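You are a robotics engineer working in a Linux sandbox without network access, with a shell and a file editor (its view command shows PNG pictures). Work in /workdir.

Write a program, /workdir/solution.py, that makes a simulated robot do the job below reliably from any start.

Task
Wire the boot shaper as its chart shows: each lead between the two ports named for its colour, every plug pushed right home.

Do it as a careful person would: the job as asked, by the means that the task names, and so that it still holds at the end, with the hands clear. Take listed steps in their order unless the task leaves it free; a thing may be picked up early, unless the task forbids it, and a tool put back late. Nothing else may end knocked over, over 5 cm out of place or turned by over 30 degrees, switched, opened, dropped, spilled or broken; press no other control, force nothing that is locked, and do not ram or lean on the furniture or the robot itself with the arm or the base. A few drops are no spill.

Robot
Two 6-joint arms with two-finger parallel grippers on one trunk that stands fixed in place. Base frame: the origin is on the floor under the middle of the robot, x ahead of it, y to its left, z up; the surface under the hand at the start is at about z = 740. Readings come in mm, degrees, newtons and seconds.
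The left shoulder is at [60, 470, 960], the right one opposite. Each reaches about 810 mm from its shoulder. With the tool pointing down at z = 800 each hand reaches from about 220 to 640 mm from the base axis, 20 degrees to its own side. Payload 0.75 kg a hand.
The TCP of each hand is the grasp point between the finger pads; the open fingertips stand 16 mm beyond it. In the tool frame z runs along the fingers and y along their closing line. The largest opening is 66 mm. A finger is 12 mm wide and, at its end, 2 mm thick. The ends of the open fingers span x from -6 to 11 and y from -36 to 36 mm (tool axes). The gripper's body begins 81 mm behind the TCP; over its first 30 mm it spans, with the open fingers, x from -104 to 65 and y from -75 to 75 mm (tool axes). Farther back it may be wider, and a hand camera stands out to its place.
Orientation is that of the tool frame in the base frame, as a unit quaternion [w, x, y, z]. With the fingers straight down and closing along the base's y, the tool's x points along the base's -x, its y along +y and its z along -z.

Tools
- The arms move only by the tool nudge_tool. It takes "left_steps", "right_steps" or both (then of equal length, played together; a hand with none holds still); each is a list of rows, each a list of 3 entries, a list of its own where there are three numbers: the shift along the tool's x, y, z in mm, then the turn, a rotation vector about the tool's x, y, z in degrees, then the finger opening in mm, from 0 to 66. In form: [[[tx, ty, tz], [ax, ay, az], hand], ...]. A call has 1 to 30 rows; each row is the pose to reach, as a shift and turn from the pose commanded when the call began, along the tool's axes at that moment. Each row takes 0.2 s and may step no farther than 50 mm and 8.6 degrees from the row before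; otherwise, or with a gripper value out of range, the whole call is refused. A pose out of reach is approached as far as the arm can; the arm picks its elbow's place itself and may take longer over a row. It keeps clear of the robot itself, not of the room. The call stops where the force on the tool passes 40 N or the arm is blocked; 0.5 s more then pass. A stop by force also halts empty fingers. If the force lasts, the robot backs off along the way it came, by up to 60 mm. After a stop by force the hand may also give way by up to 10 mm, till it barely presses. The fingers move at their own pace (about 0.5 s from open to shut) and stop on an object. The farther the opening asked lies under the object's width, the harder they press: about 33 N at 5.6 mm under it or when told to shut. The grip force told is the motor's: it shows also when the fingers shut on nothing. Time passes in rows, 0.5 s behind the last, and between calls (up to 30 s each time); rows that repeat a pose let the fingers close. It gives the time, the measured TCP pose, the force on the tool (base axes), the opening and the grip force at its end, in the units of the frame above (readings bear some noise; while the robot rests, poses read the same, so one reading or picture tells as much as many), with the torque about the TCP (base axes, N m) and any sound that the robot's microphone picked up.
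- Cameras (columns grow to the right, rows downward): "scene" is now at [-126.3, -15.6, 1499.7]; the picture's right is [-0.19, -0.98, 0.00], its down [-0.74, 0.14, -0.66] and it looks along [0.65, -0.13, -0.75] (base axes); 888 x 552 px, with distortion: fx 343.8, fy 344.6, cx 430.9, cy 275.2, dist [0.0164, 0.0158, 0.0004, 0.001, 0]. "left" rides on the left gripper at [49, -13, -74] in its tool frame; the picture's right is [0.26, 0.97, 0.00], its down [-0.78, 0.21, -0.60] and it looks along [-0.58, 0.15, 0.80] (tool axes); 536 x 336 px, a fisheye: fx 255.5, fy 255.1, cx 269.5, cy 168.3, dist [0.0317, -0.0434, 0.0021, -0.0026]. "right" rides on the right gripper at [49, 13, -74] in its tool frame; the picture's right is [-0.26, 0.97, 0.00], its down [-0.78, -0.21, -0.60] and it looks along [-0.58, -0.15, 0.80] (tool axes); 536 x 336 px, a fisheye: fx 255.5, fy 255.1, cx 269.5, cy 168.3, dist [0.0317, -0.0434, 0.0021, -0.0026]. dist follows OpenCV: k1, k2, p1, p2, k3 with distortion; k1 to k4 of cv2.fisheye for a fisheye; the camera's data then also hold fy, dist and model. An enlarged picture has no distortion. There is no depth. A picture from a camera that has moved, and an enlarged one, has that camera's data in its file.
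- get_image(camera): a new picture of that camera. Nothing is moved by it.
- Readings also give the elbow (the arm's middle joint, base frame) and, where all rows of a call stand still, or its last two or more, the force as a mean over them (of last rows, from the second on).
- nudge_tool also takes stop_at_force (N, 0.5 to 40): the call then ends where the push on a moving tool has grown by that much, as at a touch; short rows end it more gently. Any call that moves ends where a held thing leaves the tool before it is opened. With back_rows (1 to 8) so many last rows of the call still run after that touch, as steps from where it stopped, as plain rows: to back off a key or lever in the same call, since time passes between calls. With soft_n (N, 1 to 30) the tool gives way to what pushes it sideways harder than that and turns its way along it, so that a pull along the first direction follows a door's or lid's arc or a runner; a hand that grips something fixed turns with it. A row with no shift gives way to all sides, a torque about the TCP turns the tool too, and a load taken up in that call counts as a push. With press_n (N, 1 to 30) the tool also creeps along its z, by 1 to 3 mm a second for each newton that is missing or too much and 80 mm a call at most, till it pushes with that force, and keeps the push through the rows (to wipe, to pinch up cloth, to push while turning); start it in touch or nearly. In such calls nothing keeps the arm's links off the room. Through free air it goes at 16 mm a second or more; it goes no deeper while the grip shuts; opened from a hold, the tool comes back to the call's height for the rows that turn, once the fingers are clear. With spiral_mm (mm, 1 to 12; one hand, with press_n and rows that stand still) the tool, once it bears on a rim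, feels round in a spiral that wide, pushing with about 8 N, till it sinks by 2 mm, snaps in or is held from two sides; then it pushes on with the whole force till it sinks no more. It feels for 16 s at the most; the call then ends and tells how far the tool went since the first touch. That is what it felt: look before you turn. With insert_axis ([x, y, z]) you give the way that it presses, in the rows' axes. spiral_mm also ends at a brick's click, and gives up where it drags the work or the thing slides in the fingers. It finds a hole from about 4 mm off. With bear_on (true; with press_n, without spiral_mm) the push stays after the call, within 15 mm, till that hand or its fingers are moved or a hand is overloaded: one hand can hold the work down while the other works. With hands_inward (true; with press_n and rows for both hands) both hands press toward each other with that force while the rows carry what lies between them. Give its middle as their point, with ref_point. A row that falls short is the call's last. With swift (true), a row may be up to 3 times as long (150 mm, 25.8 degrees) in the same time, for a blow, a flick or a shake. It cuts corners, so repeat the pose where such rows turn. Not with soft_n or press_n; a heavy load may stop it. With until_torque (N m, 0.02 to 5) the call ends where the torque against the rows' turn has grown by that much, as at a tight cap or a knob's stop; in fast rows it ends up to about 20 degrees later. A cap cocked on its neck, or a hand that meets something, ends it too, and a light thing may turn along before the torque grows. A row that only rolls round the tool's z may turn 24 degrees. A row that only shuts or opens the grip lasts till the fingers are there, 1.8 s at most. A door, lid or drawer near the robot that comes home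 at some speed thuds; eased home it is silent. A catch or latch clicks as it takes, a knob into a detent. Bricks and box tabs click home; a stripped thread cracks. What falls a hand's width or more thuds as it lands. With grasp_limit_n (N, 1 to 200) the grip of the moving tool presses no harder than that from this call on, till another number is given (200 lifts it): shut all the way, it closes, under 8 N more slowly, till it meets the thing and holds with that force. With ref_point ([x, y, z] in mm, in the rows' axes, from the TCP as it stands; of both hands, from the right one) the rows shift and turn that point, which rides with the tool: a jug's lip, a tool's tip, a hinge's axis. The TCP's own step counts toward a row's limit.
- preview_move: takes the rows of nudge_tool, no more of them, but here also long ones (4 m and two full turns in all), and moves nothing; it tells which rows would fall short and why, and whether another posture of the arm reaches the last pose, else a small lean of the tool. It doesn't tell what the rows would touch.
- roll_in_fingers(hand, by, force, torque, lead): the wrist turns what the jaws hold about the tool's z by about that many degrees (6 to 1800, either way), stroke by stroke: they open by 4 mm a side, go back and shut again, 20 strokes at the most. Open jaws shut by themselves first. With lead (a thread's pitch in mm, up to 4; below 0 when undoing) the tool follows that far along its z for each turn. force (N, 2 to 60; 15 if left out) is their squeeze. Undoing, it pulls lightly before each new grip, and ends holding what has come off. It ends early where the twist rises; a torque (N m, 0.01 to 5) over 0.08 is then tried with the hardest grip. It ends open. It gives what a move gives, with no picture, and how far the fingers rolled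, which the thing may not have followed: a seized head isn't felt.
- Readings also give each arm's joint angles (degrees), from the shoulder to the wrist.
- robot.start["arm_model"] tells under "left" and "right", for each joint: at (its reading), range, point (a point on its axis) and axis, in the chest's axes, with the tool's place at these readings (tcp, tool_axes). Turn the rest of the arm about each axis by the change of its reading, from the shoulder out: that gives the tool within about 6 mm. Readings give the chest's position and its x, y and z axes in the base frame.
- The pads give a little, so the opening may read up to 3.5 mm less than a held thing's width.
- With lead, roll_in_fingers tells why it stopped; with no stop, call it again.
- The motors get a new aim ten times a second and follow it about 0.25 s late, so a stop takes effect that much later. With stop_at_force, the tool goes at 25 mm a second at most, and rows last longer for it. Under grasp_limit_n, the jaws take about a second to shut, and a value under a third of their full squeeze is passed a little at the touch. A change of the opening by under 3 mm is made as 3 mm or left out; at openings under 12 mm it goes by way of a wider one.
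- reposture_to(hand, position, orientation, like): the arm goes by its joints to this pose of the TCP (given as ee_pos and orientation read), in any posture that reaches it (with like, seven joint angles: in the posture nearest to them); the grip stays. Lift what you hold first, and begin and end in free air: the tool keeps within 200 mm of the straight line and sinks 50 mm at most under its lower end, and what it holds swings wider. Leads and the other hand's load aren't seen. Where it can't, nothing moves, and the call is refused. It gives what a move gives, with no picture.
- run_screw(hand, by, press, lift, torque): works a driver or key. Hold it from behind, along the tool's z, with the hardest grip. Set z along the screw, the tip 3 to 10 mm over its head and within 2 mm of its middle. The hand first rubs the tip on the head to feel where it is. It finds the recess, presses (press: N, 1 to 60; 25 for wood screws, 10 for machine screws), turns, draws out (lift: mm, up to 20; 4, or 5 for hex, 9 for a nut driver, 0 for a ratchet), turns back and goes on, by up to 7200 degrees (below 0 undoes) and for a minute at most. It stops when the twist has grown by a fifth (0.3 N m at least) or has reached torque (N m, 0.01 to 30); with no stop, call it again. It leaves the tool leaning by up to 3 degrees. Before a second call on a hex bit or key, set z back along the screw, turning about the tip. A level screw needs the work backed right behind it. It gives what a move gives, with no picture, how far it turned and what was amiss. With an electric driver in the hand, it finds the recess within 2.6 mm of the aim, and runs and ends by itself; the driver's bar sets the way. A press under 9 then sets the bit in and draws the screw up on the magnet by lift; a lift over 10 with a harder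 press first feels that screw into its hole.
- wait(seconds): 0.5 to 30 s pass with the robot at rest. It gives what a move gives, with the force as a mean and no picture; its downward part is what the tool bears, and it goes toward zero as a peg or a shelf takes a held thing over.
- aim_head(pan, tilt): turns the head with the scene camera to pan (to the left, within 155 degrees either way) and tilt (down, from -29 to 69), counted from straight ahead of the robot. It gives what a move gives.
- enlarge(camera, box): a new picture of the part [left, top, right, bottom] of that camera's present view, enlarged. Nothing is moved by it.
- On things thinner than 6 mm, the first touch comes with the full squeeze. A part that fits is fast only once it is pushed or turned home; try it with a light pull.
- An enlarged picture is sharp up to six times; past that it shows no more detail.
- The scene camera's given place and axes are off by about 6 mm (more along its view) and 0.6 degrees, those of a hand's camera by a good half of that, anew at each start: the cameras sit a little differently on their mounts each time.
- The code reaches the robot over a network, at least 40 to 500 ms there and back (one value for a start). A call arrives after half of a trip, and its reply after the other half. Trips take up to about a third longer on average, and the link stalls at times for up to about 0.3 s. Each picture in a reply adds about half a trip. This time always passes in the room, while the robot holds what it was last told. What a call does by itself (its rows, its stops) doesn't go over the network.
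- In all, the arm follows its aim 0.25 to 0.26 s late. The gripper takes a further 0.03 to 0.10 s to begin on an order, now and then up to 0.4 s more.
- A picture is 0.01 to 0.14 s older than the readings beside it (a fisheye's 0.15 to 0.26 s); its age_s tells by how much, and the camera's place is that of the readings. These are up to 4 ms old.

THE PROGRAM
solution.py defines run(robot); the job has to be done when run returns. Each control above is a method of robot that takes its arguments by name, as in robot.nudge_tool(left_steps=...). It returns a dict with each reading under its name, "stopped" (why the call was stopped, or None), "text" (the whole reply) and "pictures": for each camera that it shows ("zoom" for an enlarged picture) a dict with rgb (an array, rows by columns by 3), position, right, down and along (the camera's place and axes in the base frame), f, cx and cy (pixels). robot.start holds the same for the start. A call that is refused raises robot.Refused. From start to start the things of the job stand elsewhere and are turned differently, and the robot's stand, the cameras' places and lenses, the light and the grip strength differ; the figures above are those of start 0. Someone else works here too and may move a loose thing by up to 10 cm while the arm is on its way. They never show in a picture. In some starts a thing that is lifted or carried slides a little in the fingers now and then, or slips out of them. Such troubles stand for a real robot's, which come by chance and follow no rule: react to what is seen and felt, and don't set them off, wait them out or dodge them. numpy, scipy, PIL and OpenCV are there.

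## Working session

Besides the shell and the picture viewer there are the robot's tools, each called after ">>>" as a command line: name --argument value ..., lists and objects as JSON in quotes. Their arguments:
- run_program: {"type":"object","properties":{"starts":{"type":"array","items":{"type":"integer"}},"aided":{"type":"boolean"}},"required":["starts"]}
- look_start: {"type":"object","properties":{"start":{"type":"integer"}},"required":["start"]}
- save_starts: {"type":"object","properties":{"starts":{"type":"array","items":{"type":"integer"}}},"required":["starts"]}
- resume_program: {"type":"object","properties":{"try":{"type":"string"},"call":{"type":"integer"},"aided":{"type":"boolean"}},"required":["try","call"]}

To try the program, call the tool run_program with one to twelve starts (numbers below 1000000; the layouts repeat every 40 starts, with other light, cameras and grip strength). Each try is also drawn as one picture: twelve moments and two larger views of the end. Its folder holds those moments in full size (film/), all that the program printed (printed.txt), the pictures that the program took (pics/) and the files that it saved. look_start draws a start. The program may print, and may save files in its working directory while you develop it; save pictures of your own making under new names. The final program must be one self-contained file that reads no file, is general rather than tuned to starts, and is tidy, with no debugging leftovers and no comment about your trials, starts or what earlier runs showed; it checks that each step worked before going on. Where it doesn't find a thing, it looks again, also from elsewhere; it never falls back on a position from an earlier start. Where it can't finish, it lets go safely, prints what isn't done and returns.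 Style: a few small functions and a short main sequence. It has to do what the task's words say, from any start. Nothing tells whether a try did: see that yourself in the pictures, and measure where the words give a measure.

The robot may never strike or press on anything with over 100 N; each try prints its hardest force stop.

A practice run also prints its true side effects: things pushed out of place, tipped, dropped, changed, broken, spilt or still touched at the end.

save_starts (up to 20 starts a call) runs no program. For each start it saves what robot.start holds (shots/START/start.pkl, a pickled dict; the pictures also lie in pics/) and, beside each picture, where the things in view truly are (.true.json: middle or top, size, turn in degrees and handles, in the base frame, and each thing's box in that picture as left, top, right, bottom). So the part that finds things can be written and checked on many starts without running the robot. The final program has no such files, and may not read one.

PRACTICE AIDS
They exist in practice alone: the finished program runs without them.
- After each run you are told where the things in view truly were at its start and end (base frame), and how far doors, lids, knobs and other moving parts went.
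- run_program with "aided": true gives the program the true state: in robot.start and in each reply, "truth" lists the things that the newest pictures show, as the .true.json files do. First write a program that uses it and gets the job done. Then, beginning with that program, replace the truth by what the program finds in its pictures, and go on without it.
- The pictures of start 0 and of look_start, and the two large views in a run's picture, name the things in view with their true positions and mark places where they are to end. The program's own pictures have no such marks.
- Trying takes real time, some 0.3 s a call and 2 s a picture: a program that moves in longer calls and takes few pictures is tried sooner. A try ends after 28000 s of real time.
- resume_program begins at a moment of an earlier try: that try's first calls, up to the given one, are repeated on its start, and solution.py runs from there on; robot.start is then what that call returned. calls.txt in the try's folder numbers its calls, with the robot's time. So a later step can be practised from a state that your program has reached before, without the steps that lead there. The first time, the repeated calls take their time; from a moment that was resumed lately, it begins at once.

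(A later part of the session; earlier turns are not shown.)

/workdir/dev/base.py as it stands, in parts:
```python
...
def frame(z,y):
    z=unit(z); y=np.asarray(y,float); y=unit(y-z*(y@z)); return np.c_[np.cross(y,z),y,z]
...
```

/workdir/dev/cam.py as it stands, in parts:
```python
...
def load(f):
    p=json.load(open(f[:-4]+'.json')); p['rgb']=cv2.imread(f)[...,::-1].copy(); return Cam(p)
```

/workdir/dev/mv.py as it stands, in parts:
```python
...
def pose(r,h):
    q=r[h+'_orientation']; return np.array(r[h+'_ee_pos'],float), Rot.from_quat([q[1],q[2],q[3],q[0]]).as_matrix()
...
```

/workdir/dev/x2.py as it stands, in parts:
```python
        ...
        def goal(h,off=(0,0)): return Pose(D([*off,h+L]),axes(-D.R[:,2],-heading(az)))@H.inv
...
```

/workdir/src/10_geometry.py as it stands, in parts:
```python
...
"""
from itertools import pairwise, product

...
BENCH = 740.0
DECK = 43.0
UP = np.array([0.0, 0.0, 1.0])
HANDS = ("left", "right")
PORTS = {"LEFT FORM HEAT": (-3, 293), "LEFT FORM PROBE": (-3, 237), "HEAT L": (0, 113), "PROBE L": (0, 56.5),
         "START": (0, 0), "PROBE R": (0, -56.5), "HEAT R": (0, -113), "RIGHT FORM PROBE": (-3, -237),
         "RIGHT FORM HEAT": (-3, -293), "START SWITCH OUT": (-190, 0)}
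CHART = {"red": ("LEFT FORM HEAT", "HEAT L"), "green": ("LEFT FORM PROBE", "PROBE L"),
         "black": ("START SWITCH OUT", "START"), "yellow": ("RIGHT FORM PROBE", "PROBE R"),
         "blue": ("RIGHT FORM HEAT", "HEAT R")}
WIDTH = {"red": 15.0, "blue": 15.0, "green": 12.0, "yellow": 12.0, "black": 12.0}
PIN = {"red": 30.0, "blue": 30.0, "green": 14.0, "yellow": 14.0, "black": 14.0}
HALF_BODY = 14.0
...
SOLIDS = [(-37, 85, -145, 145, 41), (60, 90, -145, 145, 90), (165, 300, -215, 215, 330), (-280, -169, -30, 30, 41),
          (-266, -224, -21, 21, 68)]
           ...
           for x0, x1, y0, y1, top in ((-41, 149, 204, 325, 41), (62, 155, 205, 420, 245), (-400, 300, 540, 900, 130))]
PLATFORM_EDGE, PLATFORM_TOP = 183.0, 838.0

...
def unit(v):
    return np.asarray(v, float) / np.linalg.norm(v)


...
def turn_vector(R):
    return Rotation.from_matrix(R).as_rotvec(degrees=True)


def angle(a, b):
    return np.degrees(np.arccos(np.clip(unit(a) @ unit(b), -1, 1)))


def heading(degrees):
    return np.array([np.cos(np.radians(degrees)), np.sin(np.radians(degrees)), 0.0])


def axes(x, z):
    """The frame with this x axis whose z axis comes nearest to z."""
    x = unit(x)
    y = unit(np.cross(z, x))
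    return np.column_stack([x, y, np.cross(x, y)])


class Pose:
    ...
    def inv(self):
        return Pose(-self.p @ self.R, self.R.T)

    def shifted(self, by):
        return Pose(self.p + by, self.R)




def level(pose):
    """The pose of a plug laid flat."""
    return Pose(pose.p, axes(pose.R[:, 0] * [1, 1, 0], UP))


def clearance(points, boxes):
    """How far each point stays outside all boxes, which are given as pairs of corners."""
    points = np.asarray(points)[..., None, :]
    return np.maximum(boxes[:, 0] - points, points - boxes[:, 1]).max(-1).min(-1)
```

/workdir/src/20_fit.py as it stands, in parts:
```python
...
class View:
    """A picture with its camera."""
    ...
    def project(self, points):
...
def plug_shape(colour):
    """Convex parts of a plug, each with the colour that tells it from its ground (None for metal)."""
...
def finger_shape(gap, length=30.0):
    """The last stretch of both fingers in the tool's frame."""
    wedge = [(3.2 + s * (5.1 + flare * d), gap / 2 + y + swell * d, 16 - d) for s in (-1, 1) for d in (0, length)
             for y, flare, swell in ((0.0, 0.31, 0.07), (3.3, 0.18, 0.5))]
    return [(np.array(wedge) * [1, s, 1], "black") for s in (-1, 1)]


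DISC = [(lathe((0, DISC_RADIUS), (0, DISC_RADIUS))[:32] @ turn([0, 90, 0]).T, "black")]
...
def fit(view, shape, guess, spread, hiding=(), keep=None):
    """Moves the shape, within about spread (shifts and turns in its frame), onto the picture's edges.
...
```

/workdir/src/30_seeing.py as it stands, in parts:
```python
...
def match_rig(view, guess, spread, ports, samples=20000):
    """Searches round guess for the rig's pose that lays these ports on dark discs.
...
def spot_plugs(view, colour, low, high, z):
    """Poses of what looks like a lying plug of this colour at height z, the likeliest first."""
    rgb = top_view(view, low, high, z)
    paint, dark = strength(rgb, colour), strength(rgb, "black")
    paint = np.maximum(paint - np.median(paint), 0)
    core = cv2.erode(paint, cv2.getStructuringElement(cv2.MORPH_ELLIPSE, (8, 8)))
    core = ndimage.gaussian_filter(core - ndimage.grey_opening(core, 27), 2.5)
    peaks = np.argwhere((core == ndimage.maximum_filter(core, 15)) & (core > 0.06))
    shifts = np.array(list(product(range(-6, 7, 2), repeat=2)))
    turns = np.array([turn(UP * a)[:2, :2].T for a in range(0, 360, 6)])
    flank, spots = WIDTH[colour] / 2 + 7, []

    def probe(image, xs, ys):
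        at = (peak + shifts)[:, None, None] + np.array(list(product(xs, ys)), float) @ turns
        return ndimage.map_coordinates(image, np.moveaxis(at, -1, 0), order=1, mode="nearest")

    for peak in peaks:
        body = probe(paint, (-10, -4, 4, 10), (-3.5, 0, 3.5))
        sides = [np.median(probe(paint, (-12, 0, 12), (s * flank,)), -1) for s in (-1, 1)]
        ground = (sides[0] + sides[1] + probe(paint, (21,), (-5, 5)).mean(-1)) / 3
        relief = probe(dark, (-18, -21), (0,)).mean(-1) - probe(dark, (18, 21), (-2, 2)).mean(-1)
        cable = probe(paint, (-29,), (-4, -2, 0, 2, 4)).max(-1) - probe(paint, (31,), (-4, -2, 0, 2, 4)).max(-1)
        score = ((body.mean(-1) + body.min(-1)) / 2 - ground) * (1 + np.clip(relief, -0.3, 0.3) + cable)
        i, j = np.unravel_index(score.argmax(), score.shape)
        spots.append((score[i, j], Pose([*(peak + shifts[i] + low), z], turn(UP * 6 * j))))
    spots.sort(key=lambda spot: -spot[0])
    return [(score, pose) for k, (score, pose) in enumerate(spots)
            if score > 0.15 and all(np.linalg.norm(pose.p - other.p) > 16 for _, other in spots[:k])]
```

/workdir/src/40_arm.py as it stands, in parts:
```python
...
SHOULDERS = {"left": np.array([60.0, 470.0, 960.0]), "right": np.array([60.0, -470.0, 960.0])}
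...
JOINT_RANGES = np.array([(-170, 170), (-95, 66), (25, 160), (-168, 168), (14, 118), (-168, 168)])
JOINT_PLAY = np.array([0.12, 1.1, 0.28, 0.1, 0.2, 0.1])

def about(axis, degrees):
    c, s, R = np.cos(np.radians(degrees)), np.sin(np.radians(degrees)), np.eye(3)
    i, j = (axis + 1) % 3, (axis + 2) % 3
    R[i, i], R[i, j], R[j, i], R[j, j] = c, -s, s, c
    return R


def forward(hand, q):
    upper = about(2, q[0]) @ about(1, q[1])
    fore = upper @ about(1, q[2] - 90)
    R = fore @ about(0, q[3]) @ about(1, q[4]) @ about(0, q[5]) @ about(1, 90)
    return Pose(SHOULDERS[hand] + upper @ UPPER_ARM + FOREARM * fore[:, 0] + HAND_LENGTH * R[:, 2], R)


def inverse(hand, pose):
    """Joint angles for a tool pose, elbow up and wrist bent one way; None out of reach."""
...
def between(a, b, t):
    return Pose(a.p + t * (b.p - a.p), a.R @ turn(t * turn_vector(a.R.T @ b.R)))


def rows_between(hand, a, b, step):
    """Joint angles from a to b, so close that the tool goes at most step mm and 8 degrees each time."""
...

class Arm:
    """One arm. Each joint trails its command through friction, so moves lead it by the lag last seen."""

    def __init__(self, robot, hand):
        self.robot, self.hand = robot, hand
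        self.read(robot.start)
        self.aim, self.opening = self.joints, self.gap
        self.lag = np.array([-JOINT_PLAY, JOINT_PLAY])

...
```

View /workdir/tmp/a.png

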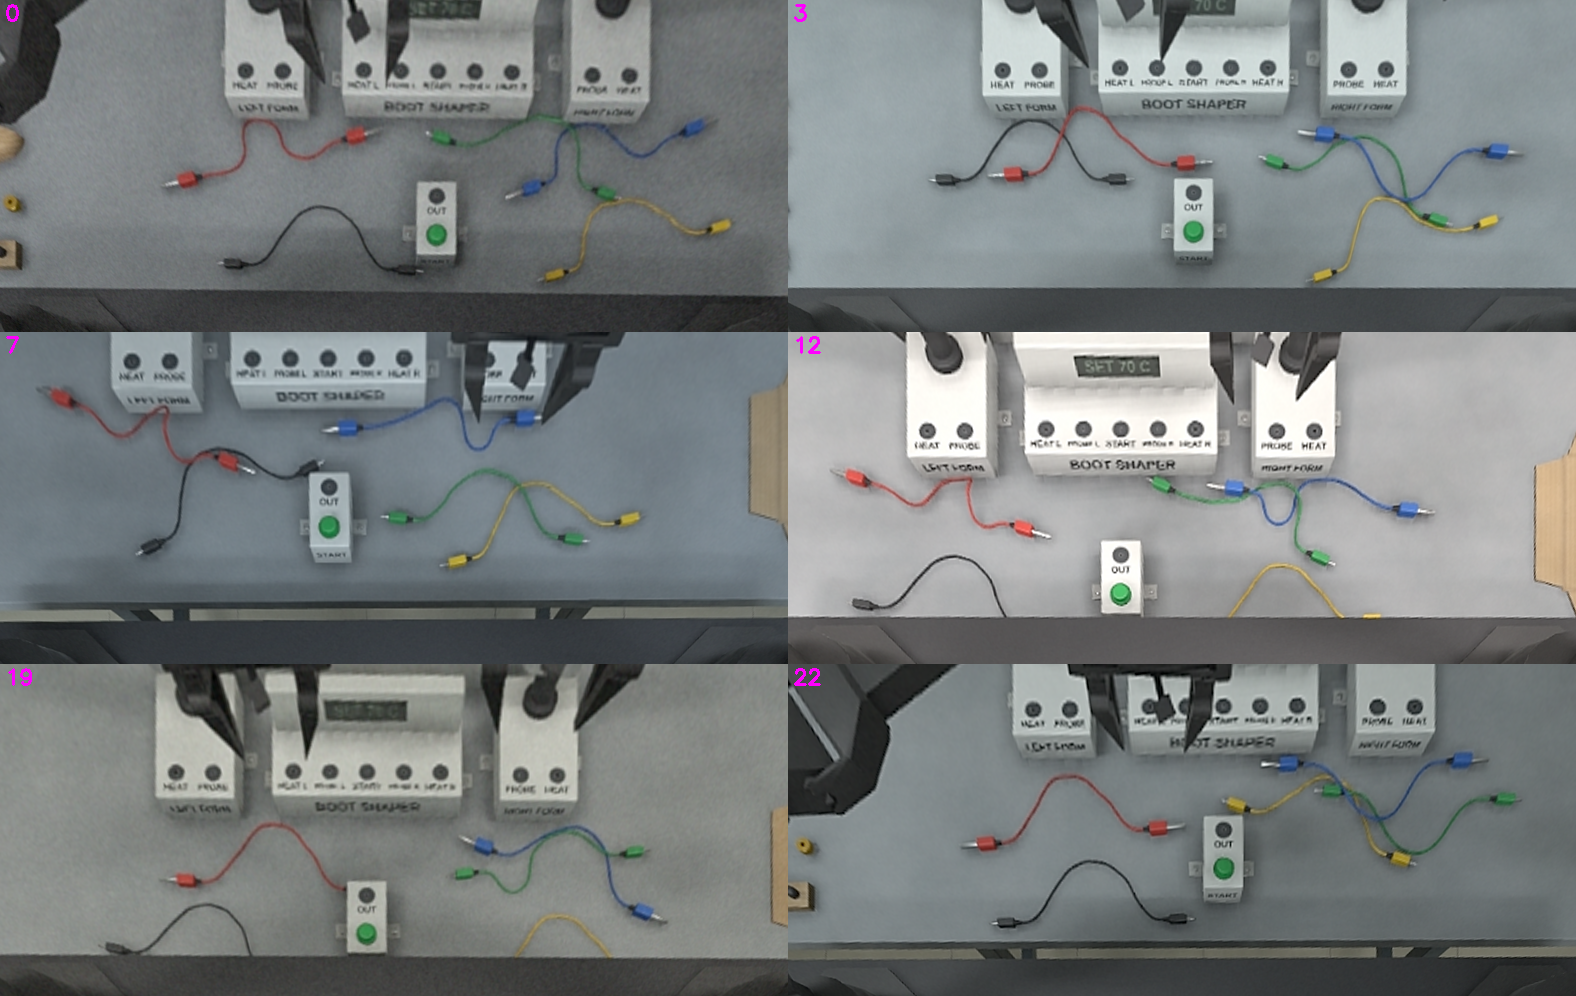

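```bash
cd /workdir && python - <<'EOF'
import re
s=open('src/40_arm.py').read()
i=s.index('class Arm:')
s=s[:i]+'''def reach(hand, q, point):
    """These joint angles with the wrist's kept and the others changed to bring the TCP to the point."""
    for _ in range(5):
        at = forward(hand, q).p
        J = np.column_stack([forward(hand, q + e).p - at for e in np.eye(6)[:3]])
        q = np.clip(q + np.r_[np.linalg.solve(J.T @ J + 0.3 * np.eye(3), J.T @ (point - at)), 0, 0, 0], *JOINT_RANGES.T)
    return q


def route_over(hand, a, b, height):
    """Joint angles that lift the TCP to this height, take it straight across as the wrist turns, and lower it."""
    start, end = forward(hand, a).p, forward(hand, b).p
    knots = np.array([(*start, 0), (*start[:2], max(start[2], height), 0), (*end[:2], max(end[2], height), 1), (*end, 1)])
    scale = np.r_[np.full(3, 1 / 25), np.abs(b - a).max() / 6]
    rows = [row for m, n in pairwise(knots) for row in np.linspace(m, n, int(np.linalg.norm((n - m) * scale) + 1.99))[1:]]
    return [reach(hand, a + row[3] * (b - a), row[:3]) for row in rows[:-1]] + [b]


class Trouble(Exception):
    """A step did not work."""


class Arm:
    """One arm. Its joints sag and trail their commands, so each move leads them by what was last seen of that."""

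    def __init__(self, robot, hand):
        self.robot, self.hand = robot, hand
        self.read(robot.start)
        self.aim, self.opening = self.joints, self.gap
        self.sag, self.camera_error = np.zeros(6), np.zeros(3)

    def read(self, reply):
        w, x, y, z = reply[self.hand + "_orientation"]
        self.pose = Pose(reply[self.hand + "_ee_pos"], Rotation.from_quat([x, y, z, w]).as_matrix())
        self.joints = inverse(self.hand, self.pose)
        self.gap = reply[self.hand + "_finger_gap"]
        self.reply = reply

    def command(self, aims, step=40.0, **options):
        """Plays joint commands in rows of at most step mm. False if a call was stopped."""
        rows = [row for a, b in zip([self.aim, *aims], aims) for row in rows_between(self.hand, a, b, step)]
        rows += rows[-1:] * 2
        for first in range(0, len(rows), 30):
            origin = forward(self.hand, self.aim).inv
            poses = [origin @ forward(self.hand, q) for q in rows[first:first + 30]]
            steps = [[pose.p.tolist(), turn_vector(pose.R).tolist(), float(self.opening)] for pose in poses]
            self.read(self.robot.nudge_tool(**{self.hand + "_steps": steps}, **options))
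            if self.reply["stopped"]:
                self.aim = self.joints
                return False
            self.aim = rows[first:first + 30][-1]
        return True

    def follow(self, route, step=40.0, free=True, **options):
        """Moves through these joint angles. In free air it must get there; otherwise it may end at a touch."""
        aims, play = [], self.aim - self.joints - self.sag
        for last, q in pairwise([self.joints, *route]):
            moving = np.abs(q - last) > 0.06
            play = np.where(moving, np.sign(q - last) * JOINT_PLAY, play)
            aims.append(q + self.sag + play)
        through = self.command(aims, step, **options)
        if free:
            if not through or np.linalg.norm(self.pose.p - forward(self.hand, route[-1]).p) > 35:
                raise Trouble(f"the {self.hand} arm was held up: {self.reply['stopped']}")
            self.sag = np.clip(self.sag + 0.7 * moving * (route[-1] - self.joints), -2.5, 2.5)

    def glide(self, goal, step=20.0, **options):
        """Moves the tool straight to goal."""
        count = int(np.linalg.norm(goal.p - self.pose.p) / step) + 1
        route = [inverse(self.hand, between(self.pose, goal, t)) for t in np.linspace(0, 1, count + 1)[1:]]
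        if any(q is None for q in route):
            raise Trouble(f"out of the {self.hand} arm's reach")
        self.follow(route, **options)

    def settle(self, pose):
        """Commands the pose outright, which is close by, so that the command is known again."""
        like = self.reply[self.hand + "_joint angles"]
        orientation = np.roll(Rotation.from_matrix(pose.R).as_quat(), 1).tolist()
        self.read(self.robot.reposture_to(hand=self.hand, position=pose.p.tolist(), orientation=orientation, like=like))
        self.aim = inverse(self.hand, pose)

    def grip(self, opening):
        self.opening = opening
        self.command([self.aim])

    def look(self, box=(150, 0, 390, 260)):
        view = View(self.robot.enlarge(camera=self.hand, box=list(box))["pictures"]["zoom"])
        view.pose = view.pose.shifted(-self.pose.R @ self.camera_error)
        return view

    def fingers(self):
        return [self.pose(part) for part, _ in finger_shape(self.gap, 50.0)]

    def calibrate(self):
        """Finds how the camera sits, from where it shows the open fingertips."""
        view, shape = self.look((70, 0, 470, 250)), finger_shape(self.gap)
        tries = [fit(view, shape, self.pose @ Pose(shift), (3, 3, 3, 0.3, 0.3, 0.3), keep=lambda points: points[:, 2] > -12)
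                 for shift in (np.zeros(3), *4 * np.eye(3), *-4 * np.eye(3))]
        self.camera_error = self.pose.inv(max(tries, key=lambda found: found[1].sum())[0].p)
'''
s=s.replace("JOINT_PLAY = np.array([0.12, 1.1, 0.28, 0.1, 0.2, 0.1])","JOINT_PLAY = np.array([0.14, 1.1, 0.35, 0.12, 0.2, 0.12])")
open('src/40_arm.py','w').write(s)
EOF
python - <<'EOF'
import pickle
r=pickle.load(open('/workdir/shots/0/start.pkl','rb')); print([k for k in r])
L=pickle.load(open('/workdir/runs/010_start7/log.pkl','rb')); print(L[0][4].keys()); print(L[0][4]['text'])
EOF
grep -h -i "repost" runs/00[789]_start0/printed.txt | cut -c1-260 | head; grep -h -i "spiral" runs/00[6789]_start0/printed.txt | cut -c1-700 | head -5; tail -8 runs/013_start0/printed.txt | cut -c1-330; ls runs/013_start0/pics | head -12; python -c "
import cv2,glob
for f in sorted(glob.glob('/workdir/runs/009_start0/pics/*.png'))[3:7]: print(f,cv2.imread(f).shape)"
```

```text
['stopped', 'text', 't', 'left_ee_pos', 'left_orientation', 'left_contact_force', 'left_moment', 'left_finger_gap', 'left_finger_force', 'left_joint angles', 'left_elbow', 'right_ee_pos', 'right_orientation', 'right_contact_force', 'right_moment', 'right_finger_gap', 'right_finger_force', 'right_joint angles', 'right_elbow', 'chest position', 'chest axes', 'head pan, tilt', 'pictures', 'arm_model']
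dict_keys(['stopped', 'text', 't', 'left_ee_pos', 'left_orientation', 'left_contact_force', 'left_mean force', 'left_moment', 'left_finger_gap', 'left_finger_force', 'left_joint angles', 'left_elbow', 'right_ee_pos', 'right_orientation', 'right_contact_force', 'right_mean force', 'right_moment', 'right_finger_gap', 'right_finger_force', 'right_joint angles', 'right_elbow', "left joints allow a turn about the tool's z of", 'chest position', 'chest axes', 'head pan, tilt'])
t: 2.2
left_ee_pos: [300.8, 399.8, 952.8]
left_orientation: [0.004, 0.0, 1.0, -0.004]
left_contact_force: [10.8, -4.6, 2.1]
left_mean force: [9.67, -3.59, 1.44]
left_moment: [0.15, 0.28, -0.01]
left_finger_gap: 0.0
left_finger_force: 26.1
left_joint angles: [15.9, -16.7, 0.0, 128.7, 0.4, 67.5, 15.7]
left_elbow: [31.9, 478.0, 1264.0]
right_ee_pos: [331.8, -124.9, 997.8]
right_orientation: [-0.002, -0.001, 1.0, -0.004]
right_contact_force: [-0.3, 1.1, 0.2]
right_mean force: [0.7, 0.74, 1.14]
right_moment: [-0.06, 0.15, 0.02]
right_finger_gap: 66.0
right_finger_force: 0.0
right_joint angles: [51.9, 16.7, 0.0, 79.6, -0.2, 84.3, 51.8]
right_elbow: [148.2, -357.0, 1230.0]
left joints allow a turn about the tool's z of: [190.0, -160.0]
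chest position: [-0.1, 0.1, 959.9]
chest axes: [[1.0, 0.0, 0.0], [0.0, 1.0, 0.0], [0.0, 0.0, 1.0]]
head pan, tilt: [-0.2, 42.9]
repost 47.1 at [513.8 223.2 829.6] err (array([ -7.07,   0.04, -40.64]), array([ 1.78,  3.36, -0.56])) lag [ 0.27 -4.66  0.16 -0.83  0.76  1.53] F [-3.6  2.7  3.9] gap 14.0 ['stops so far: 2, the hardest at 40 N', 'stopped (left hand): the force on the tool pa
repost 73.1 at [509.6 226.7 826.9] err (array([ -6.06,   3.2 , -44.25]), array([ 2.66,  4.03, -0.77])) lag [-0.19 -5.09  0.28 -0.2   1.07 -0.13] F [ 0.7  1.9 -4.2] gap 13.8 ['stops so far: 4, the hardest at 40 N', 'stopped (left hand): the force on the tool pa
repost 154.4 at [522.3 -56.9 844.5] err (array([ 0.83,  2.26, -7.55]), array([0.56, 0.29, 0.22])) lag [-0.13 -0.69  0.12 -0.04 -0.11  0.02] F [ 4.  -6.2  3. ] gap 11.2 ['stops so far: 5, the hardest at 40 N'] 
repost 174.7 at [520.6 -57.4 842.4] err (array([-0.87,  2.82, -9.91]), array([0.7 , 0.54, 0.2 ])) lag [-0.05 -0.57 -0.45 -0.05 -0.02  0.26] F [-9.4 17.6  4.3] gap 11.2 ['stops so far: 6, the hardest at 40 N'] 
spiral 38.9 at [522.1 223.1 808.6] err None lag [0. 0. 0. 0. 0. 0.] F [-5.9  2.1  1.4] gap 13.8 ['the left tool went since the first touch: [1.2, -0.3, -18.8]', 'heard: snap', 'stopped in row 3 (left hand): it sank and bears again, or is held from two sides; the commanded pose is now the measured one'] stopped in row 3 (left hand): it sank and bears again, or is held from two sides; the commanded pose is now the measured one
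spiral 64.7 at [517.5 225.3 818.6] err None lag [0. 0. 0. 0. 0. 0.] F [-5.   2.7  2.4] gap 13.8 ['the left tool went since the first touch: [-0.8, 0.4, -7.3]', 'stops so far: 2, the hardest at 40 N', 'stopped in row 3 (left hand): it sank and bears again, or is held from two sides; the commanded pose is now the measured one'] stopped in row 3 (left hand): it sank and bears again, or is held from two sides; the commanded pose is now the measured one
spiral 99.6 at [513.6 225.1 820.9] err None lag [ 1.05 -5.48  1.54 -1.58  0.66  1.55] F [-9.3  7.  12. ] gap 13.8 ['the left tool went since the first touch: [1.6, -0.6, -3.3]', 'stops so far: 4, the hardest at 40 N'] 
spiral 146.0 at [525.5 -59.7 814.7] err None lag [0. 0. 0. 0. 0. 0.] F [-10.   15.1   1.8] gap 11.2 ['the left tool went since the first touch: [1.1, -1.3, -7.1]', 'stops so far: 5, the hardest at 40 N', 'stopped in row 3 (left hand): the force on the tool passed its limit at 40 N (the readings are from after the stop); the commanded pose is now the measured one'] stopped in row 3 (left hand): the force on the tool passed its limit at 40 N (the readings are from after the stop); the commanded pose is now the measured one
spiral 166.2 at [525.2 -60.7 813.9] err None lag [0. 0. 0. 0. 0. 0.] F [-5.1  5.   1.5] gap 11.2 ['the left tool went since the first touch: [1.0, -0.5, -7.3]', 'stops so far: 6, the hardest at 40 N', 'stopped in row 3 (left hand): the force on the tool passed its limit at 40 N (the readings are from after the stop); the commanded pose is now the measured one'] stopped in row 3 (left hand): the force on the tool passed its limit at 40 N (the readings are from after the stop); the commanded pose is now the measured one
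3 [-36.06  47.37  46.76 -32.69 111.68 -55.02]
3 29.1 at [386.3 108.6 945.7] err (array([ 1.02, -0.5 , -1.56]), array([-0.08,  0.64,  0.04])) lag [-0.25  0.29  0.59  0.57 -0.43  0.04] F [-22.5  17.3  -3.7] gap 19.8  
(230, 300, 760) left hand would fall short: row 1 (row 1: the arm would meet the robot's body; short by 29.0 mm and 0.0 degrees; no clear posture reaches the last pose from here; it does with the tool turned by [0.0, 12.0, 8.0] degrees about the base axes)
(215, 300, 760) left hand would fall short: row 1 (row 1: the arm would meet the robot's body; short by 34.0 mm and 0.0 degrees; no clear posture reaches the last pose from here; it does with the tool turned by [0.0, 25.0, 17.0] degrees about the base axes)
(200, 300, 760) left hand would fall short: row 1 (row 1: the arm would meet the robot's body; short by 38.0 mm and 0.0 degrees; no clear posture reaches the last pose from here; it does with the tool turned by [0.0, 25.0, 17.0] degrees about the base axes)
(230, 100, 760) left hand would fall short: row 1 (row 1: the arm would meet the robot's body; short by 25.0 mm and 0.0 degrees; no clear posture reaches the last pose from here; it does with the tool turned by [0.0, 12.0, 8.0] degrees about the base axes)
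(230, 480, 760) left hand would fall short: row 1 (row 1: the arm would meet the robot's body; short by 32.0 mm and 0.0 degrees; no clear posture reaches the last pose from here; it does with the tool turned by [0.0, 12.0, 8.0] degrees about the base axes)
(260, 300, 760) every row is in reach
000_left.json
000_left.png
000_right.json
000_right.png
000_scene.json
000_scene.png
005_scene.json
005_scene.png
006_zoom.json
006_zoom.png
008_scene.json
008_scene.png
/workdir/runs/009_start0/pics/003_zoom.png (536, 536, 3)
/workdir/runs/009_start0/pics/006_zoom.png (536, 536, 3)
/workdir/runs/009_start0/pics/008_zoom.png (536, 536, 3)
/workdir/runs/009_start0/pics/015_zoom.png (536, 536, 3)
```

```bash
cd /workdir && cat > src/50_cell.py <<'EOF'


# ---------------------------------------------------------------- what is known of the bench

def hand_points(opening):
    """Points all over the hand, in the tool's frame, and the extra room that each should have."""
    fingers = [(3 + sx * (5 + 0.35 * d), sy * (opening / 2 + y), 16 - d) for d in (0, 10, 22, 36, 50, 70)
               for y in (0, 3 + min(0.45 * d, 20)) for sx in (-1, 1) for sy in (-1, 1)]
    rail, mount = ((-24, 24), (-76, 76), (-100, -74)), ((-112, -20), (-23, 23), (-135, -92))
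    camera, wrist = ((42, 66), (-26, 26), (-96, -70)), ((-32, 32), (-32, 32), (-210, -100))
    body = [point for block in (rail, mount, camera, wrist)
            for point in product(*(np.linspace(a, b, (b - a) // 33 + 2) for a, b in block))]
    return np.array(fingers + body), np.r_[np.zeros(len(fingers)), np.full(len(body), 5.0)]


def parking(hand):
    return Pose((300, np.sign(SHOULDERS[hand][1]) * 440, 1040), axes((-1, 0, 0), -UP))


def ray_gap(view, a, b):
    """How far point b lies from the line of sight to point a."""
    return np.linalg.norm(np.cross(unit(a - view.pose.p), b - view.pose.p))


class Cell:
    """The arms, the rig, the plugs that stand in ports or are home there, and those last seen lying about."""

    def __init__(self, robot):
        self.robot = robot
        self.arms = {hand: Arm(robot, hand) for hand in HANDS}
        self.rig, self.view = None, None
        self.standing, self.home = {}, set()
        self.loose = {colour: [] for colour in CHART}
        self.misses, self.failures = [], []

    def port(self, name):
        return self.rig @ Pose((*PORTS[name], DECK))

    def open_ports(self, colour):
        return [name for name in CHART[colour] if name not in self.standing]

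    def boxes(self, but=None):
        """The obstacles in the rig's frame, but for a plug that stands in this port."""
        posts = [(x - 8, x + 8, y - 8, y + 8, DECK + 55) for name, (x, y) in PORTS.items() if name in self.standing and name != but]
        return np.array([((x0, y0, -99), (x1, y1, top)) for x0, x1, y0, y1, top in SOLIDS + posts])

    def room(self, points, boxes):
        """How far each point stays off these boxes and the robot's platform."""
        platform = np.maximum(points[..., 0] - PLATFORM_EDGE, points[..., 2] - PLATFORM_TOP)
        return np.minimum(clearance(self.rig.inv(points), boxes), platform)

    def travel(self, arm, goal, load=None):
        """Takes the tool to goal over the obstacles; with a load, whose far end is this point, slowly and low."""
        target, boxes = inverse(arm.hand, goal), self.boxes()
        if target is None:
            raise Trouble(f"out of the {arm.hand} arm's reach")
        points = np.vstack([hand_points(arm.opening)[0], np.zeros(3) if load is None else load])

        def cost(height):
            rooms = np.array([self.room(forward(arm.hand, q)(points), boxes).min() for q in routes[height]])
            return 3 * (np.maximum(25 - rooms, 0) ** 2).sum() + height

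        routes = {height: route_over(arm.hand, arm.joints, target, height) for height in range(920 if load is None else 840, 1030, 25)}
        arm.follow(routes[min(routes, key=cost)], step=45.0)

    def park(self, arm):
        pose = parking(arm.hand)
        if np.linalg.norm(arm.pose.p - pose.p) > 30:
            self.travel(arm, pose)
            arm.settle(pose)

    def find_rig(self):
        for pan, tilt in ((0, 55), (-12, 48), (12, 48)):
            self.robot.aim_head(pan=pan, tilt=tilt)
            view = View(self.robot.get_image(camera="scene")["pictures"]["scene"])
            ahead = Pose((540, 50, BENCH))
            self.rig, contrasts = match_rig(view, ahead, (60, 100, 0, 0, 0, 3), sorted(PORTS, key=lambda name: name != "START"))
            if (contrasts > 0.2).sum() >= 7:
                corners = view.project([(x, self.rig.p[1] + y, BENCH) for x in (PLATFORM_EDGE, self.rig.p[0] + 110) for y in (-560, 560)])
                self.frame = np.r_[corners.min(0).clip(0), np.minimum(corners.max(0), view.rgb.shape[1::-1])].astype(int).tolist()
                return
        raise Trouble("the boot shaper was not found")

    def survey(self):
        """Looks over the bench from the head, with the arms out of the way."""
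        for arm in self.arms.values():
            self.park(arm)
        first, self.view = self.view is None, View(self.robot.enlarge(camera="scene", box=self.frame)["pictures"]["zoom"])
        if first:
            self.rig = match_rig(self.view, self.rig, (4, 4, 0, 0, 0, 1), list(PORTS))[0]
        for colour in CHART:
            self.loose[colour] = self.plugs_in(self.view, colour)

    def plugs_in(self, view, colour):
        """The loose plugs of this colour in a picture of the bench."""
        wanted = len(self.open_ports(colour))
        if not wanted:
            return []
        low, high = (int(PLATFORM_EDGE), int(self.rig.p[1] - 540)), (int(self.rig.p[0] + 110), int(self.rig.p[1] + 540))
        fixed = [(self.port(name)((0, 0, z)), 18) for name in self.standing for z in (5, 20, 35)]
        fixed += [(self.port(name).p, 16) for name in PORTS if colour == "black"] + [(self.rig(BUTTON), 26)]
        found = []
        for score, pose in spot_plugs(view, colour, low, high, BENCH + WIDTH[colour] / 2):
            if any(ray_gap(view, pose.p, point) < radius for point, radius in fixed):
                continue
            on_deck = pose.shifted((view.pose.p - pose.p) * DECK / (view.pose.p[2] - pose.p[2]))
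            if clearance(self.rig.inv(on_deck.p - 12 * UP), self.boxes()) < -2:
                pose = on_deck
            if clearance(self.rig.inv(pose.p), self.boxes()) > -4:
                misses = sum(name == colour and np.linalg.norm(pose.p - point) < 20 for name, point in self.misses)
                found.append((score * 0.6 ** misses, pose))
        return [pose for score, pose in sorted(found, key=lambda spot: -spot[0]) if score > 0.25][:wanted]

    def search(self, colour):
        """Looks with the hands' cameras where the platform and the switch hide the bench from the head."""
        side = np.sign(sum(PORTS[name][1] for name in CHART[colour]) or 1)
        for y in side * np.array([400, 200, -200, -400]):
            arm = self.arms["left" if y > 0 else "right"]
            self.travel(arm, Pose((300, y, 930), axes((0, np.sign(y), 0), -UP)))
            self.loose[colour] = self.plugs_in(arm.look((90, 0, 450, 230)), colour)
            if self.loose[colour]:
                break
            if abs(y) < 300:
                self.park(arm)
EOF
cat > src/60_plan.py <<'EOF'


# ---------------------------------------------------------------- planning

SLACK = 255.0
BACK = 90.0
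PAD = np.array([3.0, 0.0, 9.5])


class Grasp:
    """A way to take a lying plug: the angle from its pin to the fingers, the hand's yaw about it and its roll."""

    def __init__(self, colour, tilt=55, yaw=0, roll=0):
        self.colour, self.tilt, self.turned = colour, tilt, 180 * (abs(yaw) > 90)
        width, skew = WIDTH[colour], np.radians(abs(abs(yaw) - self.turned))
        self.opening = width / np.cos(skew) + 12 * np.tan(skew) + 14
        R = about(2, yaw) @ about(0, roll) @ about(1, tilt - 90) @ about(0, 180)
        tips = np.array(list(product((-2, 8), (-width / 2 - 3, width / 2 + 3), (16,)))) @ R.T
        self.tool = Pose((*-(R @ PAD)[:2], -width / 2 - tips[:, 2].min()), R)
        self.points, self.margins = hand_points(self.opening)
        self.cost = 40 * skew + abs(roll)

    def held(self):
        """The plug's pose in the tool's frame once the fingers have squared it."""
        return Grasp(self.colour, self.tilt, self.turned).tool.inv


@cache
def all_grasps(colour):
    ways = product((72, 55, 90), (0, 180), (0, -20, 20, -40, 40), (0, -15, 15, -30, 30))
    return sorted((Grasp(colour, tilt, (turned + yaw + 180) % 360 - 180, roll) for tilt, turned, yaw, roll in ways), key=lambda g: g.cost)


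def strain(hand, tool, back=BACK):
    """The cost of the postures at this tool pose and on the way in along the fingers; infinite out of range."""
    postures = [inverse(hand, tool @ Pose((0, 0, -d))) for d in (0, back)]
    if any(q is None for q in postures) or np.abs(postures[0] - postures[1]).max() > 70:
        return np.inf
    spare = min(np.min([q - JOINT_RANGES[:, 0], JOINT_RANGES[:, 1] - q]) for q in postures)
    return np.inf if spare < 2 else 2 * max(14 - spare, 0)


def grasp_cost(cell, hand, plug, grasp):
    """How awkward this grasp is on a plug that lies so; infinite where it cannot be done."""
    tool = plug @ grasp.tool
    cost = strain(hand, tool)
    if cost == np.inf:
        return cost
    points = tool(grasp.points)
    room = (cell.room(np.array([points, points - 40 * tool.R[:, 2]]), cell.boxes()) - grasp.margins).min()
    others = [other((x, 0, 0)) for plugs in cell.loose.values() for other in plugs for x in (-8, 8) if np.linalg.norm(other.p - plug.p) > 8]
    crowding = max(14 - np.linalg.norm(points[:, None] - others, axis=2).min(), 0) if others else 0
    failures = sum(np.linalg.norm(tool.p - failed.p) < 25 and np.trace(tool.R.T @ failed.R) > 2.9 for failed in cell.failures)
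    if room < 1 or (points[:, 2] - 2 * grasp.margins).min() < BENCH - 9:
        return np.inf
    return cost + grasp.cost + 4 * max(12 - room, 0) + 6 * crowding + 70 * failures


def upright(disc, azimuth, gap=0.0):
    """A plug's pose over a port, its upper face toward a hand that points this way; at gap 0 it is home."""
    return Pose(disc((0, 0, HALF_BODY + gap)), axes(-disc.R[:, 2], -heading(azimuth)))


def stance(cell, hand, port, held):
    """The cost and azimuth of the best way for this hand to put a plug, held so, into the port."""
    (points, margins), boxes, best = hand_points(28.0), cell.boxes(but=port), (np.inf, None)
    for azimuth in range(-130, 131, 5):
        tool = upright(cell.port(port), azimuth) @ held.inv
        cost = strain(hand, tool, 110.0)
        if cost < np.inf:
            clear = (cell.room(tool(points), boxes) - margins)[points[:, 2] < -10].min()
            q = inverse(hand, tool)
            cost += 3 * max(70 - q[2], 0) + 3 * max(10 - clear, 0) + abs(azimuth) / 5 + (np.inf if clear < -3 else 0)
            best = min(best, (cost, azimuth), key=lambda option: option[0])
    return best


def trailing(cell, plug, point):
    """Where a loose plug is dragged when its mate is carried to the point, and the cost of that."""
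    way = (plug.p - point) * (1, 1, 0)
    excess = np.linalg.norm(way) - SLACK
    if excess < 0:
        return plug, 0.0
    end = Pose(plug.p - excess * unit(way), axes(way, UP) if excess > 25 else plug.R)
    snags = cell.room(np.linspace(plug.p, end.p, 8)[1:], cell.boxes()).min() < 10
    return end, 0.15 * excess + 70 * snags


class Plan:
    """Weighs what to do next with a lead: put a plug into a port, or first lay it where that can be done."""

    def __init__(self, cell, colour):
        self.cell, self.colour, self.ports = cell, colour, cell.open_ports(colour)
        self.standard = Grasp(colour)
        stances = {(hand, port): stance(cell, hand, port, self.standard.held())[0] for hand in HANDS for port in self.ports}
        self.stances = {key: cost for key, cost in stances.items() if cost < np.inf}

    def insertions(self, plug):
        costs = {hand: grasp_cost(self.cell, hand, plug, self.standard) for hand in {hand for hand, _ in self.stances}}
        return [(cost + costs[hand], hand, port) for (hand, port), cost in self.stances.items() if costs[hand] < np.inf]

    def grasps(self, plug):
        """Any workable grasps, the plainest first."""
        for grasp, hand in product(all_grasps(self.colour), HANDS):
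            cost = grasp_cost(self.cell, hand, plug, grasp)
            if cost < np.inf:
                yield cost, hand, grasp

    def outlook(self, mate, port):
        """The cost that is left with the mate once the other plug is in this port."""
        if mate is None:
            return 0.0
        end, cost = trailing(self.cell, mate, self.cell.port(port).p)
        direct = min([cost for cost, _, other in self.insertions(end) if other != port], default=np.inf)
        if direct < 100:
            return cost + direct
        return cost + 100 + min((cost for cost, _, _ in islice(self.grasps(end), 4)), default=400)

    def places(self, plug, mate):
        """Poses on the free bench to which a plug could be moved, each with its cost, the cheapest first."""
        cell, places = self.cell, []
        anchors = [cell.port(name).p for name in CHART[self.colour] if name in cell.standing]
        others = [other.p for plugs in cell.loose.values() for other in plugs if other is not plug]
        for x, y in product(np.arange(275, cell.rig.p[0] - 60, 25), cell.rig.p[1] + np.arange(-480, 481, 30)):
            point = np.array([x, y, BENCH + WIDTH[self.colour] / 2])
            if cell.room(point, cell.boxes()) < 40 or any(np.linalg.norm(point - anchor) > SLACK for anchor in anchors):
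                continue
            cost = 0.05 * np.linalg.norm(point - plug.p) + sum(1.5 * max(70 - np.linalg.norm(point - other), 0) for other in others)
            tail = anchors[0] if anchors else plug((-150, 0, 0))
            if mate is not None:
                end, drag = trailing(cell, mate, point)
                cost, tail = cost + drag + min(trailing(cell, end, cell.port(port).p)[1] for port in self.ports), end.p
            for yaw in range(0, 360, 20):
                pose = Pose(point, about(2, yaw))
                places.append((cost + 0.003 * angle(pose.R[:, 0], point - tail) ** 2 + 0.1 * angle(pose.R[:, 0], plug.R[:, 0]), pose))
        return sorted(places, key=lambda place: place[0])

    def relocation(self, plug, mate, limit):
        """The best move of this plug to where it can be taken for a port, if one costs less than limit."""
        takes, best = sorted(islice(self.grasps(plug), 60), key=lambda take: take[0]), (limit, None)
        kinds = {}
        for cost, hand, grasp in takes:
            kinds.setdefault((hand, grasp.tilt, grasp.turned), (cost, hand, grasp, Grasp(self.colour, grasp.tilt, grasp.turned)))
        for cost, place in self.places(plug, mate) if takes else ():
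            if 105 + cost + takes[0][0] + min(self.stances.values()) > best[0]:
                break
            cost += 105 + min(self.insertions(place), default=(np.inf,))[0]
            for take, hand, grasp, square in kinds.values() if cost < best[0] else ():
                total = cost + take + grasp_cost(self.cell, hand, place, square)
                if total < best[0]:
                    best = total, (hand, plug, grasp, place)
        return best

    def best(self):
        """The hand, the plug, the grasp and where the plug is to go: a port's name or a pose on the bench."""
        plugs, best = self.cell.loose[self.colour], (np.inf, None)
        pairs = [(plug, next((other for other in plugs if other is not plug), None)) for plug in plugs]
        for plug, mate in pairs:
            for cost, hand, port in self.insertions(plug):
                best = min(best, (cost + self.outlook(mate, port), (hand, plug, self.standard, port)), key=lambda option: option[0])
        for plug, mate in pairs if self.stances else ():
            extra = 0 if mate is None else 60
            cost, move = self.relocation(plug, mate, best[0] - extra)
            if move:
                best = cost + extra, move
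        if best[1] is None:
            raise Trouble("no plug of it is within reach")
        return best[1]
EOF
cat > src/70_act.py <<'EOF'


# ---------------------------------------------------------------- handling a plug

def sight(arm, colour, guess, wide):
    """The lying plug's pose as the hand's camera shows it at or, if wide, round about guess; None if it is not there."""
    view, shape, starts = arm.look(), plug_shape(colour), [guess]
    if wide:
        middle = guess.p[:2].astype(int)
        spots = [pose for _, pose in spot_plugs(view, colour, middle - 75, middle + 75, guess.p[2])[:2]]
        starts += [pose.shifted(depth * unit(pose.p - view.pose.p)) for pose in spots for depth in (-14, 0, 14)]
        starts += [pose @ Pose(R=about(2, 180)) for pose in spots]
    spread = (5, 4, 6, 2, 4, 5) if wide else (3, 2, 4, 2, 4, 3)
    pose, shares = max((fit(view, shape, start, spread, arm.fingers()) for start in starts), key=lambda found: found[1] @ (2, 1, 1))
    return pose if shares @ (2, 1, 1) > 2 else None


def in_hand(arm, view, colour, held, spread):
    """The held plug's pose in the tool's frame."""
    pose, _ = fit(view, plug_shape(colour), arm.pose @ held, spread, arm.fingers())
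    return arm.pose.inv @ pose


def pick(cell, arm, plug, grasp):
    """Takes the plug, closing in on it under the hand's camera; returns its pose in the tool's frame."""
    colour, seen, arm.opening = grasp.colour, plug, grasp.opening
    cell.failures.append(plug @ grasp.tool)
    cell.travel(arm, plug @ grasp.tool @ Pose((0, 0, -BACK)))
    for back in (30, 10):
        seen = sight(arm, colour, seen, wide=seen is plug)
        if seen is None:
            cell.misses.append((colour, plug.p))
            raise Trouble("the plug is not where it was seen")
        if np.linalg.norm((seen.p - plug.p)[:2]) > 40 or angle(seen.R[:, 0], plug.R[:, 0]) > 30:
            raise Trouble("the plug has moved")
        arm.glide(level(seen) @ grasp.tool @ Pose((0, 0, -back)), step=15)
    arm.glide((level(seen) @ grasp.tool).shifted(-2 * UP), step=5, free=False)
    arm.grip(0)
    if abs(arm.gap - (WIDTH[colour] - 1)) > 1.8:
        raise Trouble(f"the fingers closed to {arm.gap} mm")
    cell.failures.pop()
    arm.glide(arm.pose @ Pose((0, 0, -20)).shifted(arm.pose.R.T @ UP * 25))
    return in_hand(arm, arm.look(), colour, grasp.held(), (3, 0.7, 2, 1, 4, 1))


def let_go(arm, colour):
    """Opens the fingers and draws them off along their length."""
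    arm.grip(WIDTH[colour] + 13)
    arm.glide(arm.pose @ Pose((0, 0, -55)), step=12, free=False)


def lay_down(cell, arm, colour, held, place):
    tool = place @ held.inv
    cell.travel(arm, tool.shifted(45 * UP), load=held((HALF_BODY + PIN[colour], 0, 0)))
    arm.glide(tool.shifted(22 * UP))
    arm.glide(tool.shifted(-14 * UP), step=5, free=False, stop_at_force=7)
    let_go(arm, colour)


def find_port(cell, arm, view, port):
    """The port's disc in the hand's picture, told from its neighbours by their pattern."""
    names = [port] + [name for name in PORTS if name != port and name not in cell.standing]
    rig, contrasts = match_rig(view, cell.rig, (12, 12, 10, 1.5, 1.5, 2), names)
    return rig @ Pose((*PORTS[port], DECK))


def sight_disc(arm, view, colour, held, guess, spread):
    hiding = arm.fingers() + [(arm.pose @ held)(part) for part, _ in plug_shape(colour)]
    disc, shares = fit(view, DISC, guess, (spread, spread, spread, 1.5, 1.5, 0.1), hiding)
    if shares[0] < 0.4:
        raise Trouble("the port is not to be seen")
    return Pose(disc.p, guess.R)


def press(arm, held, **options):
    """Pushes the held plug along its pin. True if it is heard to snap home."""
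    arm.command([arm.aim], insert_axis=held.R[:, 0].tolist(), **options)
    arm.aim = arm.joints
    return "snap" in arm.reply["text"]


def insert(cell, arm, colour, held, port):
    """Brings the pin over the port under the hand's camera, feels it into the hole and pushes it home."""
    azimuth, tip = stance(cell, arm.hand, port, held)[1], (HALF_BODY + PIN[colour], 0, 0)
    if azimuth is None:
        raise Trouble("it lies askew in the fingers")
    cell.travel(arm, upright(cell.port(port), azimuth) @ held.inv @ Pose((0, 25, -110)), load=held(tip))
    if arm.gap < WIDTH[colour] - 3:
        raise Trouble("it slipped out of the fingers")
    view = arm.look((110, 0, 430, 260))
    held = in_hand(arm, view, colour, held, (2, 0.7, 2, 1, 4, 1))
    disc = sight_disc(arm, view, colour, held, find_port(cell, arm, view, port), 4)
    for height, back in ((14, 10), (4, 0), (3, 0), (3, 0)):
        arm.glide((upright(disc, azimuth, PIN[colour] + height) @ held.inv).shifted(-back * heading(azimuth)), step=20 if back else 5)
        view = arm.look()
        held = in_hand(arm, view, colour, held, (1.2, 0.7, 1.2, 1, 2.5, 1))
        disc = sight_disc(arm, view, colour, held, disc, 3)
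        if np.linalg.norm(disc.inv(arm.pose(held(tip)))[:2]) < 1.8:
            break
    snapped = press(arm, held, press_n=20, spiral_mm=4)
    for _ in range(3):
        view = arm.look()
        held = in_hand(arm, view, colour, held, (2, 0.7, 2, 1, 4, 1))
        if snapped:
            break
        snapped = press(arm, held, press_n=25)
    cell.standing[port] = colour
    if snapped:
        cell.home.add(port)
    let_go(arm, colour)
EOF
cat > src/90_main.py <<'EOF'


# ---------------------------------------------------------------- the job

def move_plug(cell, colour):
    """Looks over the bench and takes one of the lead's loose plugs a step on."""
    cell.survey()
    if not cell.loose[colour]:
        cell.search(colour)
    hand, plug, grasp, goal = Plan(cell, colour).best()
    arm = cell.arms[hand]
    try:
        held = pick(cell, arm, plug, grasp)
        if isinstance(goal, str):
            insert(cell, arm, colour, held, goal)
        else:
            lay_down(cell, arm, colour, held, goal)
    except Trouble:
        if arm.opening == 0 and arm.gap > 8 and arm.pose.p[2] > plug.p[2] + 25:
            lay_down(cell, arm, colour, grasp.held(), plug)
        else:
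            let_go(arm, colour)
        raise


def wire(cell, colour, attempts=6):
    for _ in range(attempts):
        if cell.open_ports(colour):
            try:
                move_plug(cell, colour)
            except (Trouble, cell.robot.Refused) as trouble:
                print(f"{colour} lead: {trouble}")


def run(robot):
    cell = Cell(robot)
    for arm in cell.arms.values():
        cell.park(arm)
        arm.calibrate()
    cell.find_rig()
    for colour in ("red", "green", "blue", "yellow", "black"):
        wire(cell, colour)
    for arm in cell.arms.values():
        cell.park(arm)
    for colour, ports in CHART.items():
        for port in ports:
            if port not in cell.home:
                print(f"Not done: the {colour} lead is not home in {port}.")
EOF
python - <<'EOF'
s=open('/workdir/src/10_geometry.py').read()
s=s.replace("from itertools import pairwise, product","from functools import cache\nfrom itertools import islice, pairwise, product")
s=s.replace("PLATFORM_EDGE, PLATFORM_TOP = 183.0, 838.0","BUTTON = (-245, 0, 62)\nPLATFORM_EDGE, PLATFORM_TOP = 190.0, 845.0")
s=s.replace("\n\n\n\n\ndef level","\n\n\ndef level")
open('/workdir/src/10_geometry.py','w').write(s)
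s=open('/workdir/src/20_fit.py').read()
open('/workdir/src/20_fit.py','w').write("\n\n"+s.strip()+"\n")
s=open('/workdir/src/30_seeing.py').read()
s=s.replace("all(np.linalg.norm(pose.p - other.p) > 16 for _, other in spots[:k])","all(np.linalg.norm(pose.p - other.p) > (30 if score < 0.6 * better else 16) for better, other in spots[:k])")
open('/workdir/src/30_seeing.py','w').write(s)
EOF
cat > dev/t15.py <<'EOF'
# offline: first plan for each colour on the saved starts
exec(open('dev/viz.py').read())
import sys,time
rigs=pickle.load(open('tmp/rigs2.pkl','rb'))
class Rb: pass
for s in map(int,sys.argv[1:]):
    rb=Rb(); rb.start=pickle.load(open(f'shots/{s}/start.pkl','rb')); c=Cell(rb); c.rig=Pose(*rigs[s]); v=View(rb.start['pictures']['scene'])
    t=time.time()
    for col in CHART: c.loose[col]=c.plugs_in(v,col)
    print(s,c.rig.p,'%.1fs'%(time.time()-t))
    for col in CHART:
        t=time.time(); P=Plan(c,col)
        yaw=lambda p:int(np.degrees(np.arctan2(p.R[1,0],p.R[0,0])))
        f=lambda p:f"({p.p[0]:.0f},{p.p[1]:.0f},{yaw(p)})"
        try:
            h,p,g,goal=P.best(); r=f"{h} {f(p)} t{g.tilt}/{g.turned} c{g.cost:.0f} -> {goal if isinstance(goal,str) else f(goal)}"
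        except Trouble as e: r=str(e)
        print('  ',col,' '.join(f(p) for p in c.loose[col]),'|',r,'|',{(h[0],p[-7:]):int(x) for (h,p),x in P.stances.items()},'%.1fs'%(time.time()-t))
EOF
python dev/t15.py 0 3 7
```

```text
0 [533.45 -57.45 740.  ] 1.4s
   red (392,340,96) (462,71,-66) | left (392,340,96) t55/0 c0 -> LEFT FORM HEAT | {('l', 'RM HEAT'): 0, ('l', 'HEAT L'): 0, ('r', 'HEAT L'): 48} 0.6s
   green (461,-65,66) (371,-330,-108) | right (371,-330,-108) t55/0 c0 -> PROBE L | {('l', 'M PROBE'): 0, ('l', 'PROBE L'): 6, ('r', 'PROBE L'): 6} 0.6s
   black (257,266,89) (556,9,144) | left (257,266,89) t90/0 c15 -> (425,213,80) | {('l', 'TCH OUT'): 18, ('l', 'START'): 47, ('r', 'TCH OUT'): 16, ('r', 'START'): 0} 0.7s
   yellow (319,-511,-66) (241,-248,108) | right (319,-511,-66) t55/0 c0 -> RIGHT FORM PROBE | {('r', 'M PROBE'): 1, ('r', 'PROBE R'): 0} 0.6s
   blue (476,-469,-59) (380,-210,114) | right (476,-469,-59) t55/0 c0 -> RIGHT FORM HEAT | {('r', 'RM HEAT'): 2, ('r', 'HEAT R'): 0} 0.6s
3 [537.22  -8.94 740.  ] 1.4s
   red (404,281,78) (422,4,-72) | left (404,281,78) t55/0 c0 -> HEAT L | {('l', 'RM HEAT'): 0, ('l', 'HEAT L'): 0} 0.5s
   green (329,-400,-96) (422,-138,66) | right (329,-400,-96) t55/0 c0 -> PROBE L | {('l', 'M PROBE'): 0, ('l', 'PROBE L'): 1, ('r', 'PROBE L'): 42} 0.5s
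   black (583,29,180) (602,207,72) | no plug of it is within reach | {('l', 'TCH OUT'): 17, ('l', 'START'): 7, ('r', 'TCH OUT'): 17, ('r', 'START'): 4} 0.1s
   yellow (326,-480,-66) (240,-214,108) | right (326,-480,-66) t55/0 c0 -> RIGHT FORM PROBE | {('l', 'PROBE R'): 61, ('r', 'M PROBE'): 0, ('r', 'PROBE R'): 0} 0.5s
   blue (439,-495,-84) (466,-218,89) | right (439,-495,-84) t55/0 c0 -> HEAT R | {('r', 'RM HEAT'): 1, ('r', 'HEAT R'): 0} 0.5s
7 [601.4  111.42 740.  ] 1.8s
   red (575,541,59) (474,276,-114) | left (575,541,59) t55/0 c0 -> HEAT L | {('l', 'RM HEAT'): 2, ('l', 'HEAT L'): 0} 0.6s
   green (350,-278,-96) (384,4,84) | right (350,-278,-96) t72/0 c0 -> (400,-69,-40) | {('l', 'M PROBE'): 2, ('l', 'PROBE L'): 0} 0.7s
   black (627,-193,-120) (557,-240,144) | right (627,-193,-120) t55/180 c14 -> (425,-249,160) | {('l', 'TCH OUT'): 17, ('l', 'START'): 0, ('r', 'TCH OUT'): 25} 1.3s
   yellow (314,-92,108) (382,-367,-72) | right (382,-367,-72) t55/0 c0 -> RIGHT FORM PROBE | {('l', 'PROBE R'): 11, ('r', 'M PROBE'): 0} 0.7s
   blue (542,-198,-72) (525,84,89) | left (525,84,89) t72/180 c15 -> (300,-9,100) | {('l', 'HEAT R'): 61, ('r', 'RM HEAT'): 0, ('r', 'HEAT R'): 59} 0.9s
```

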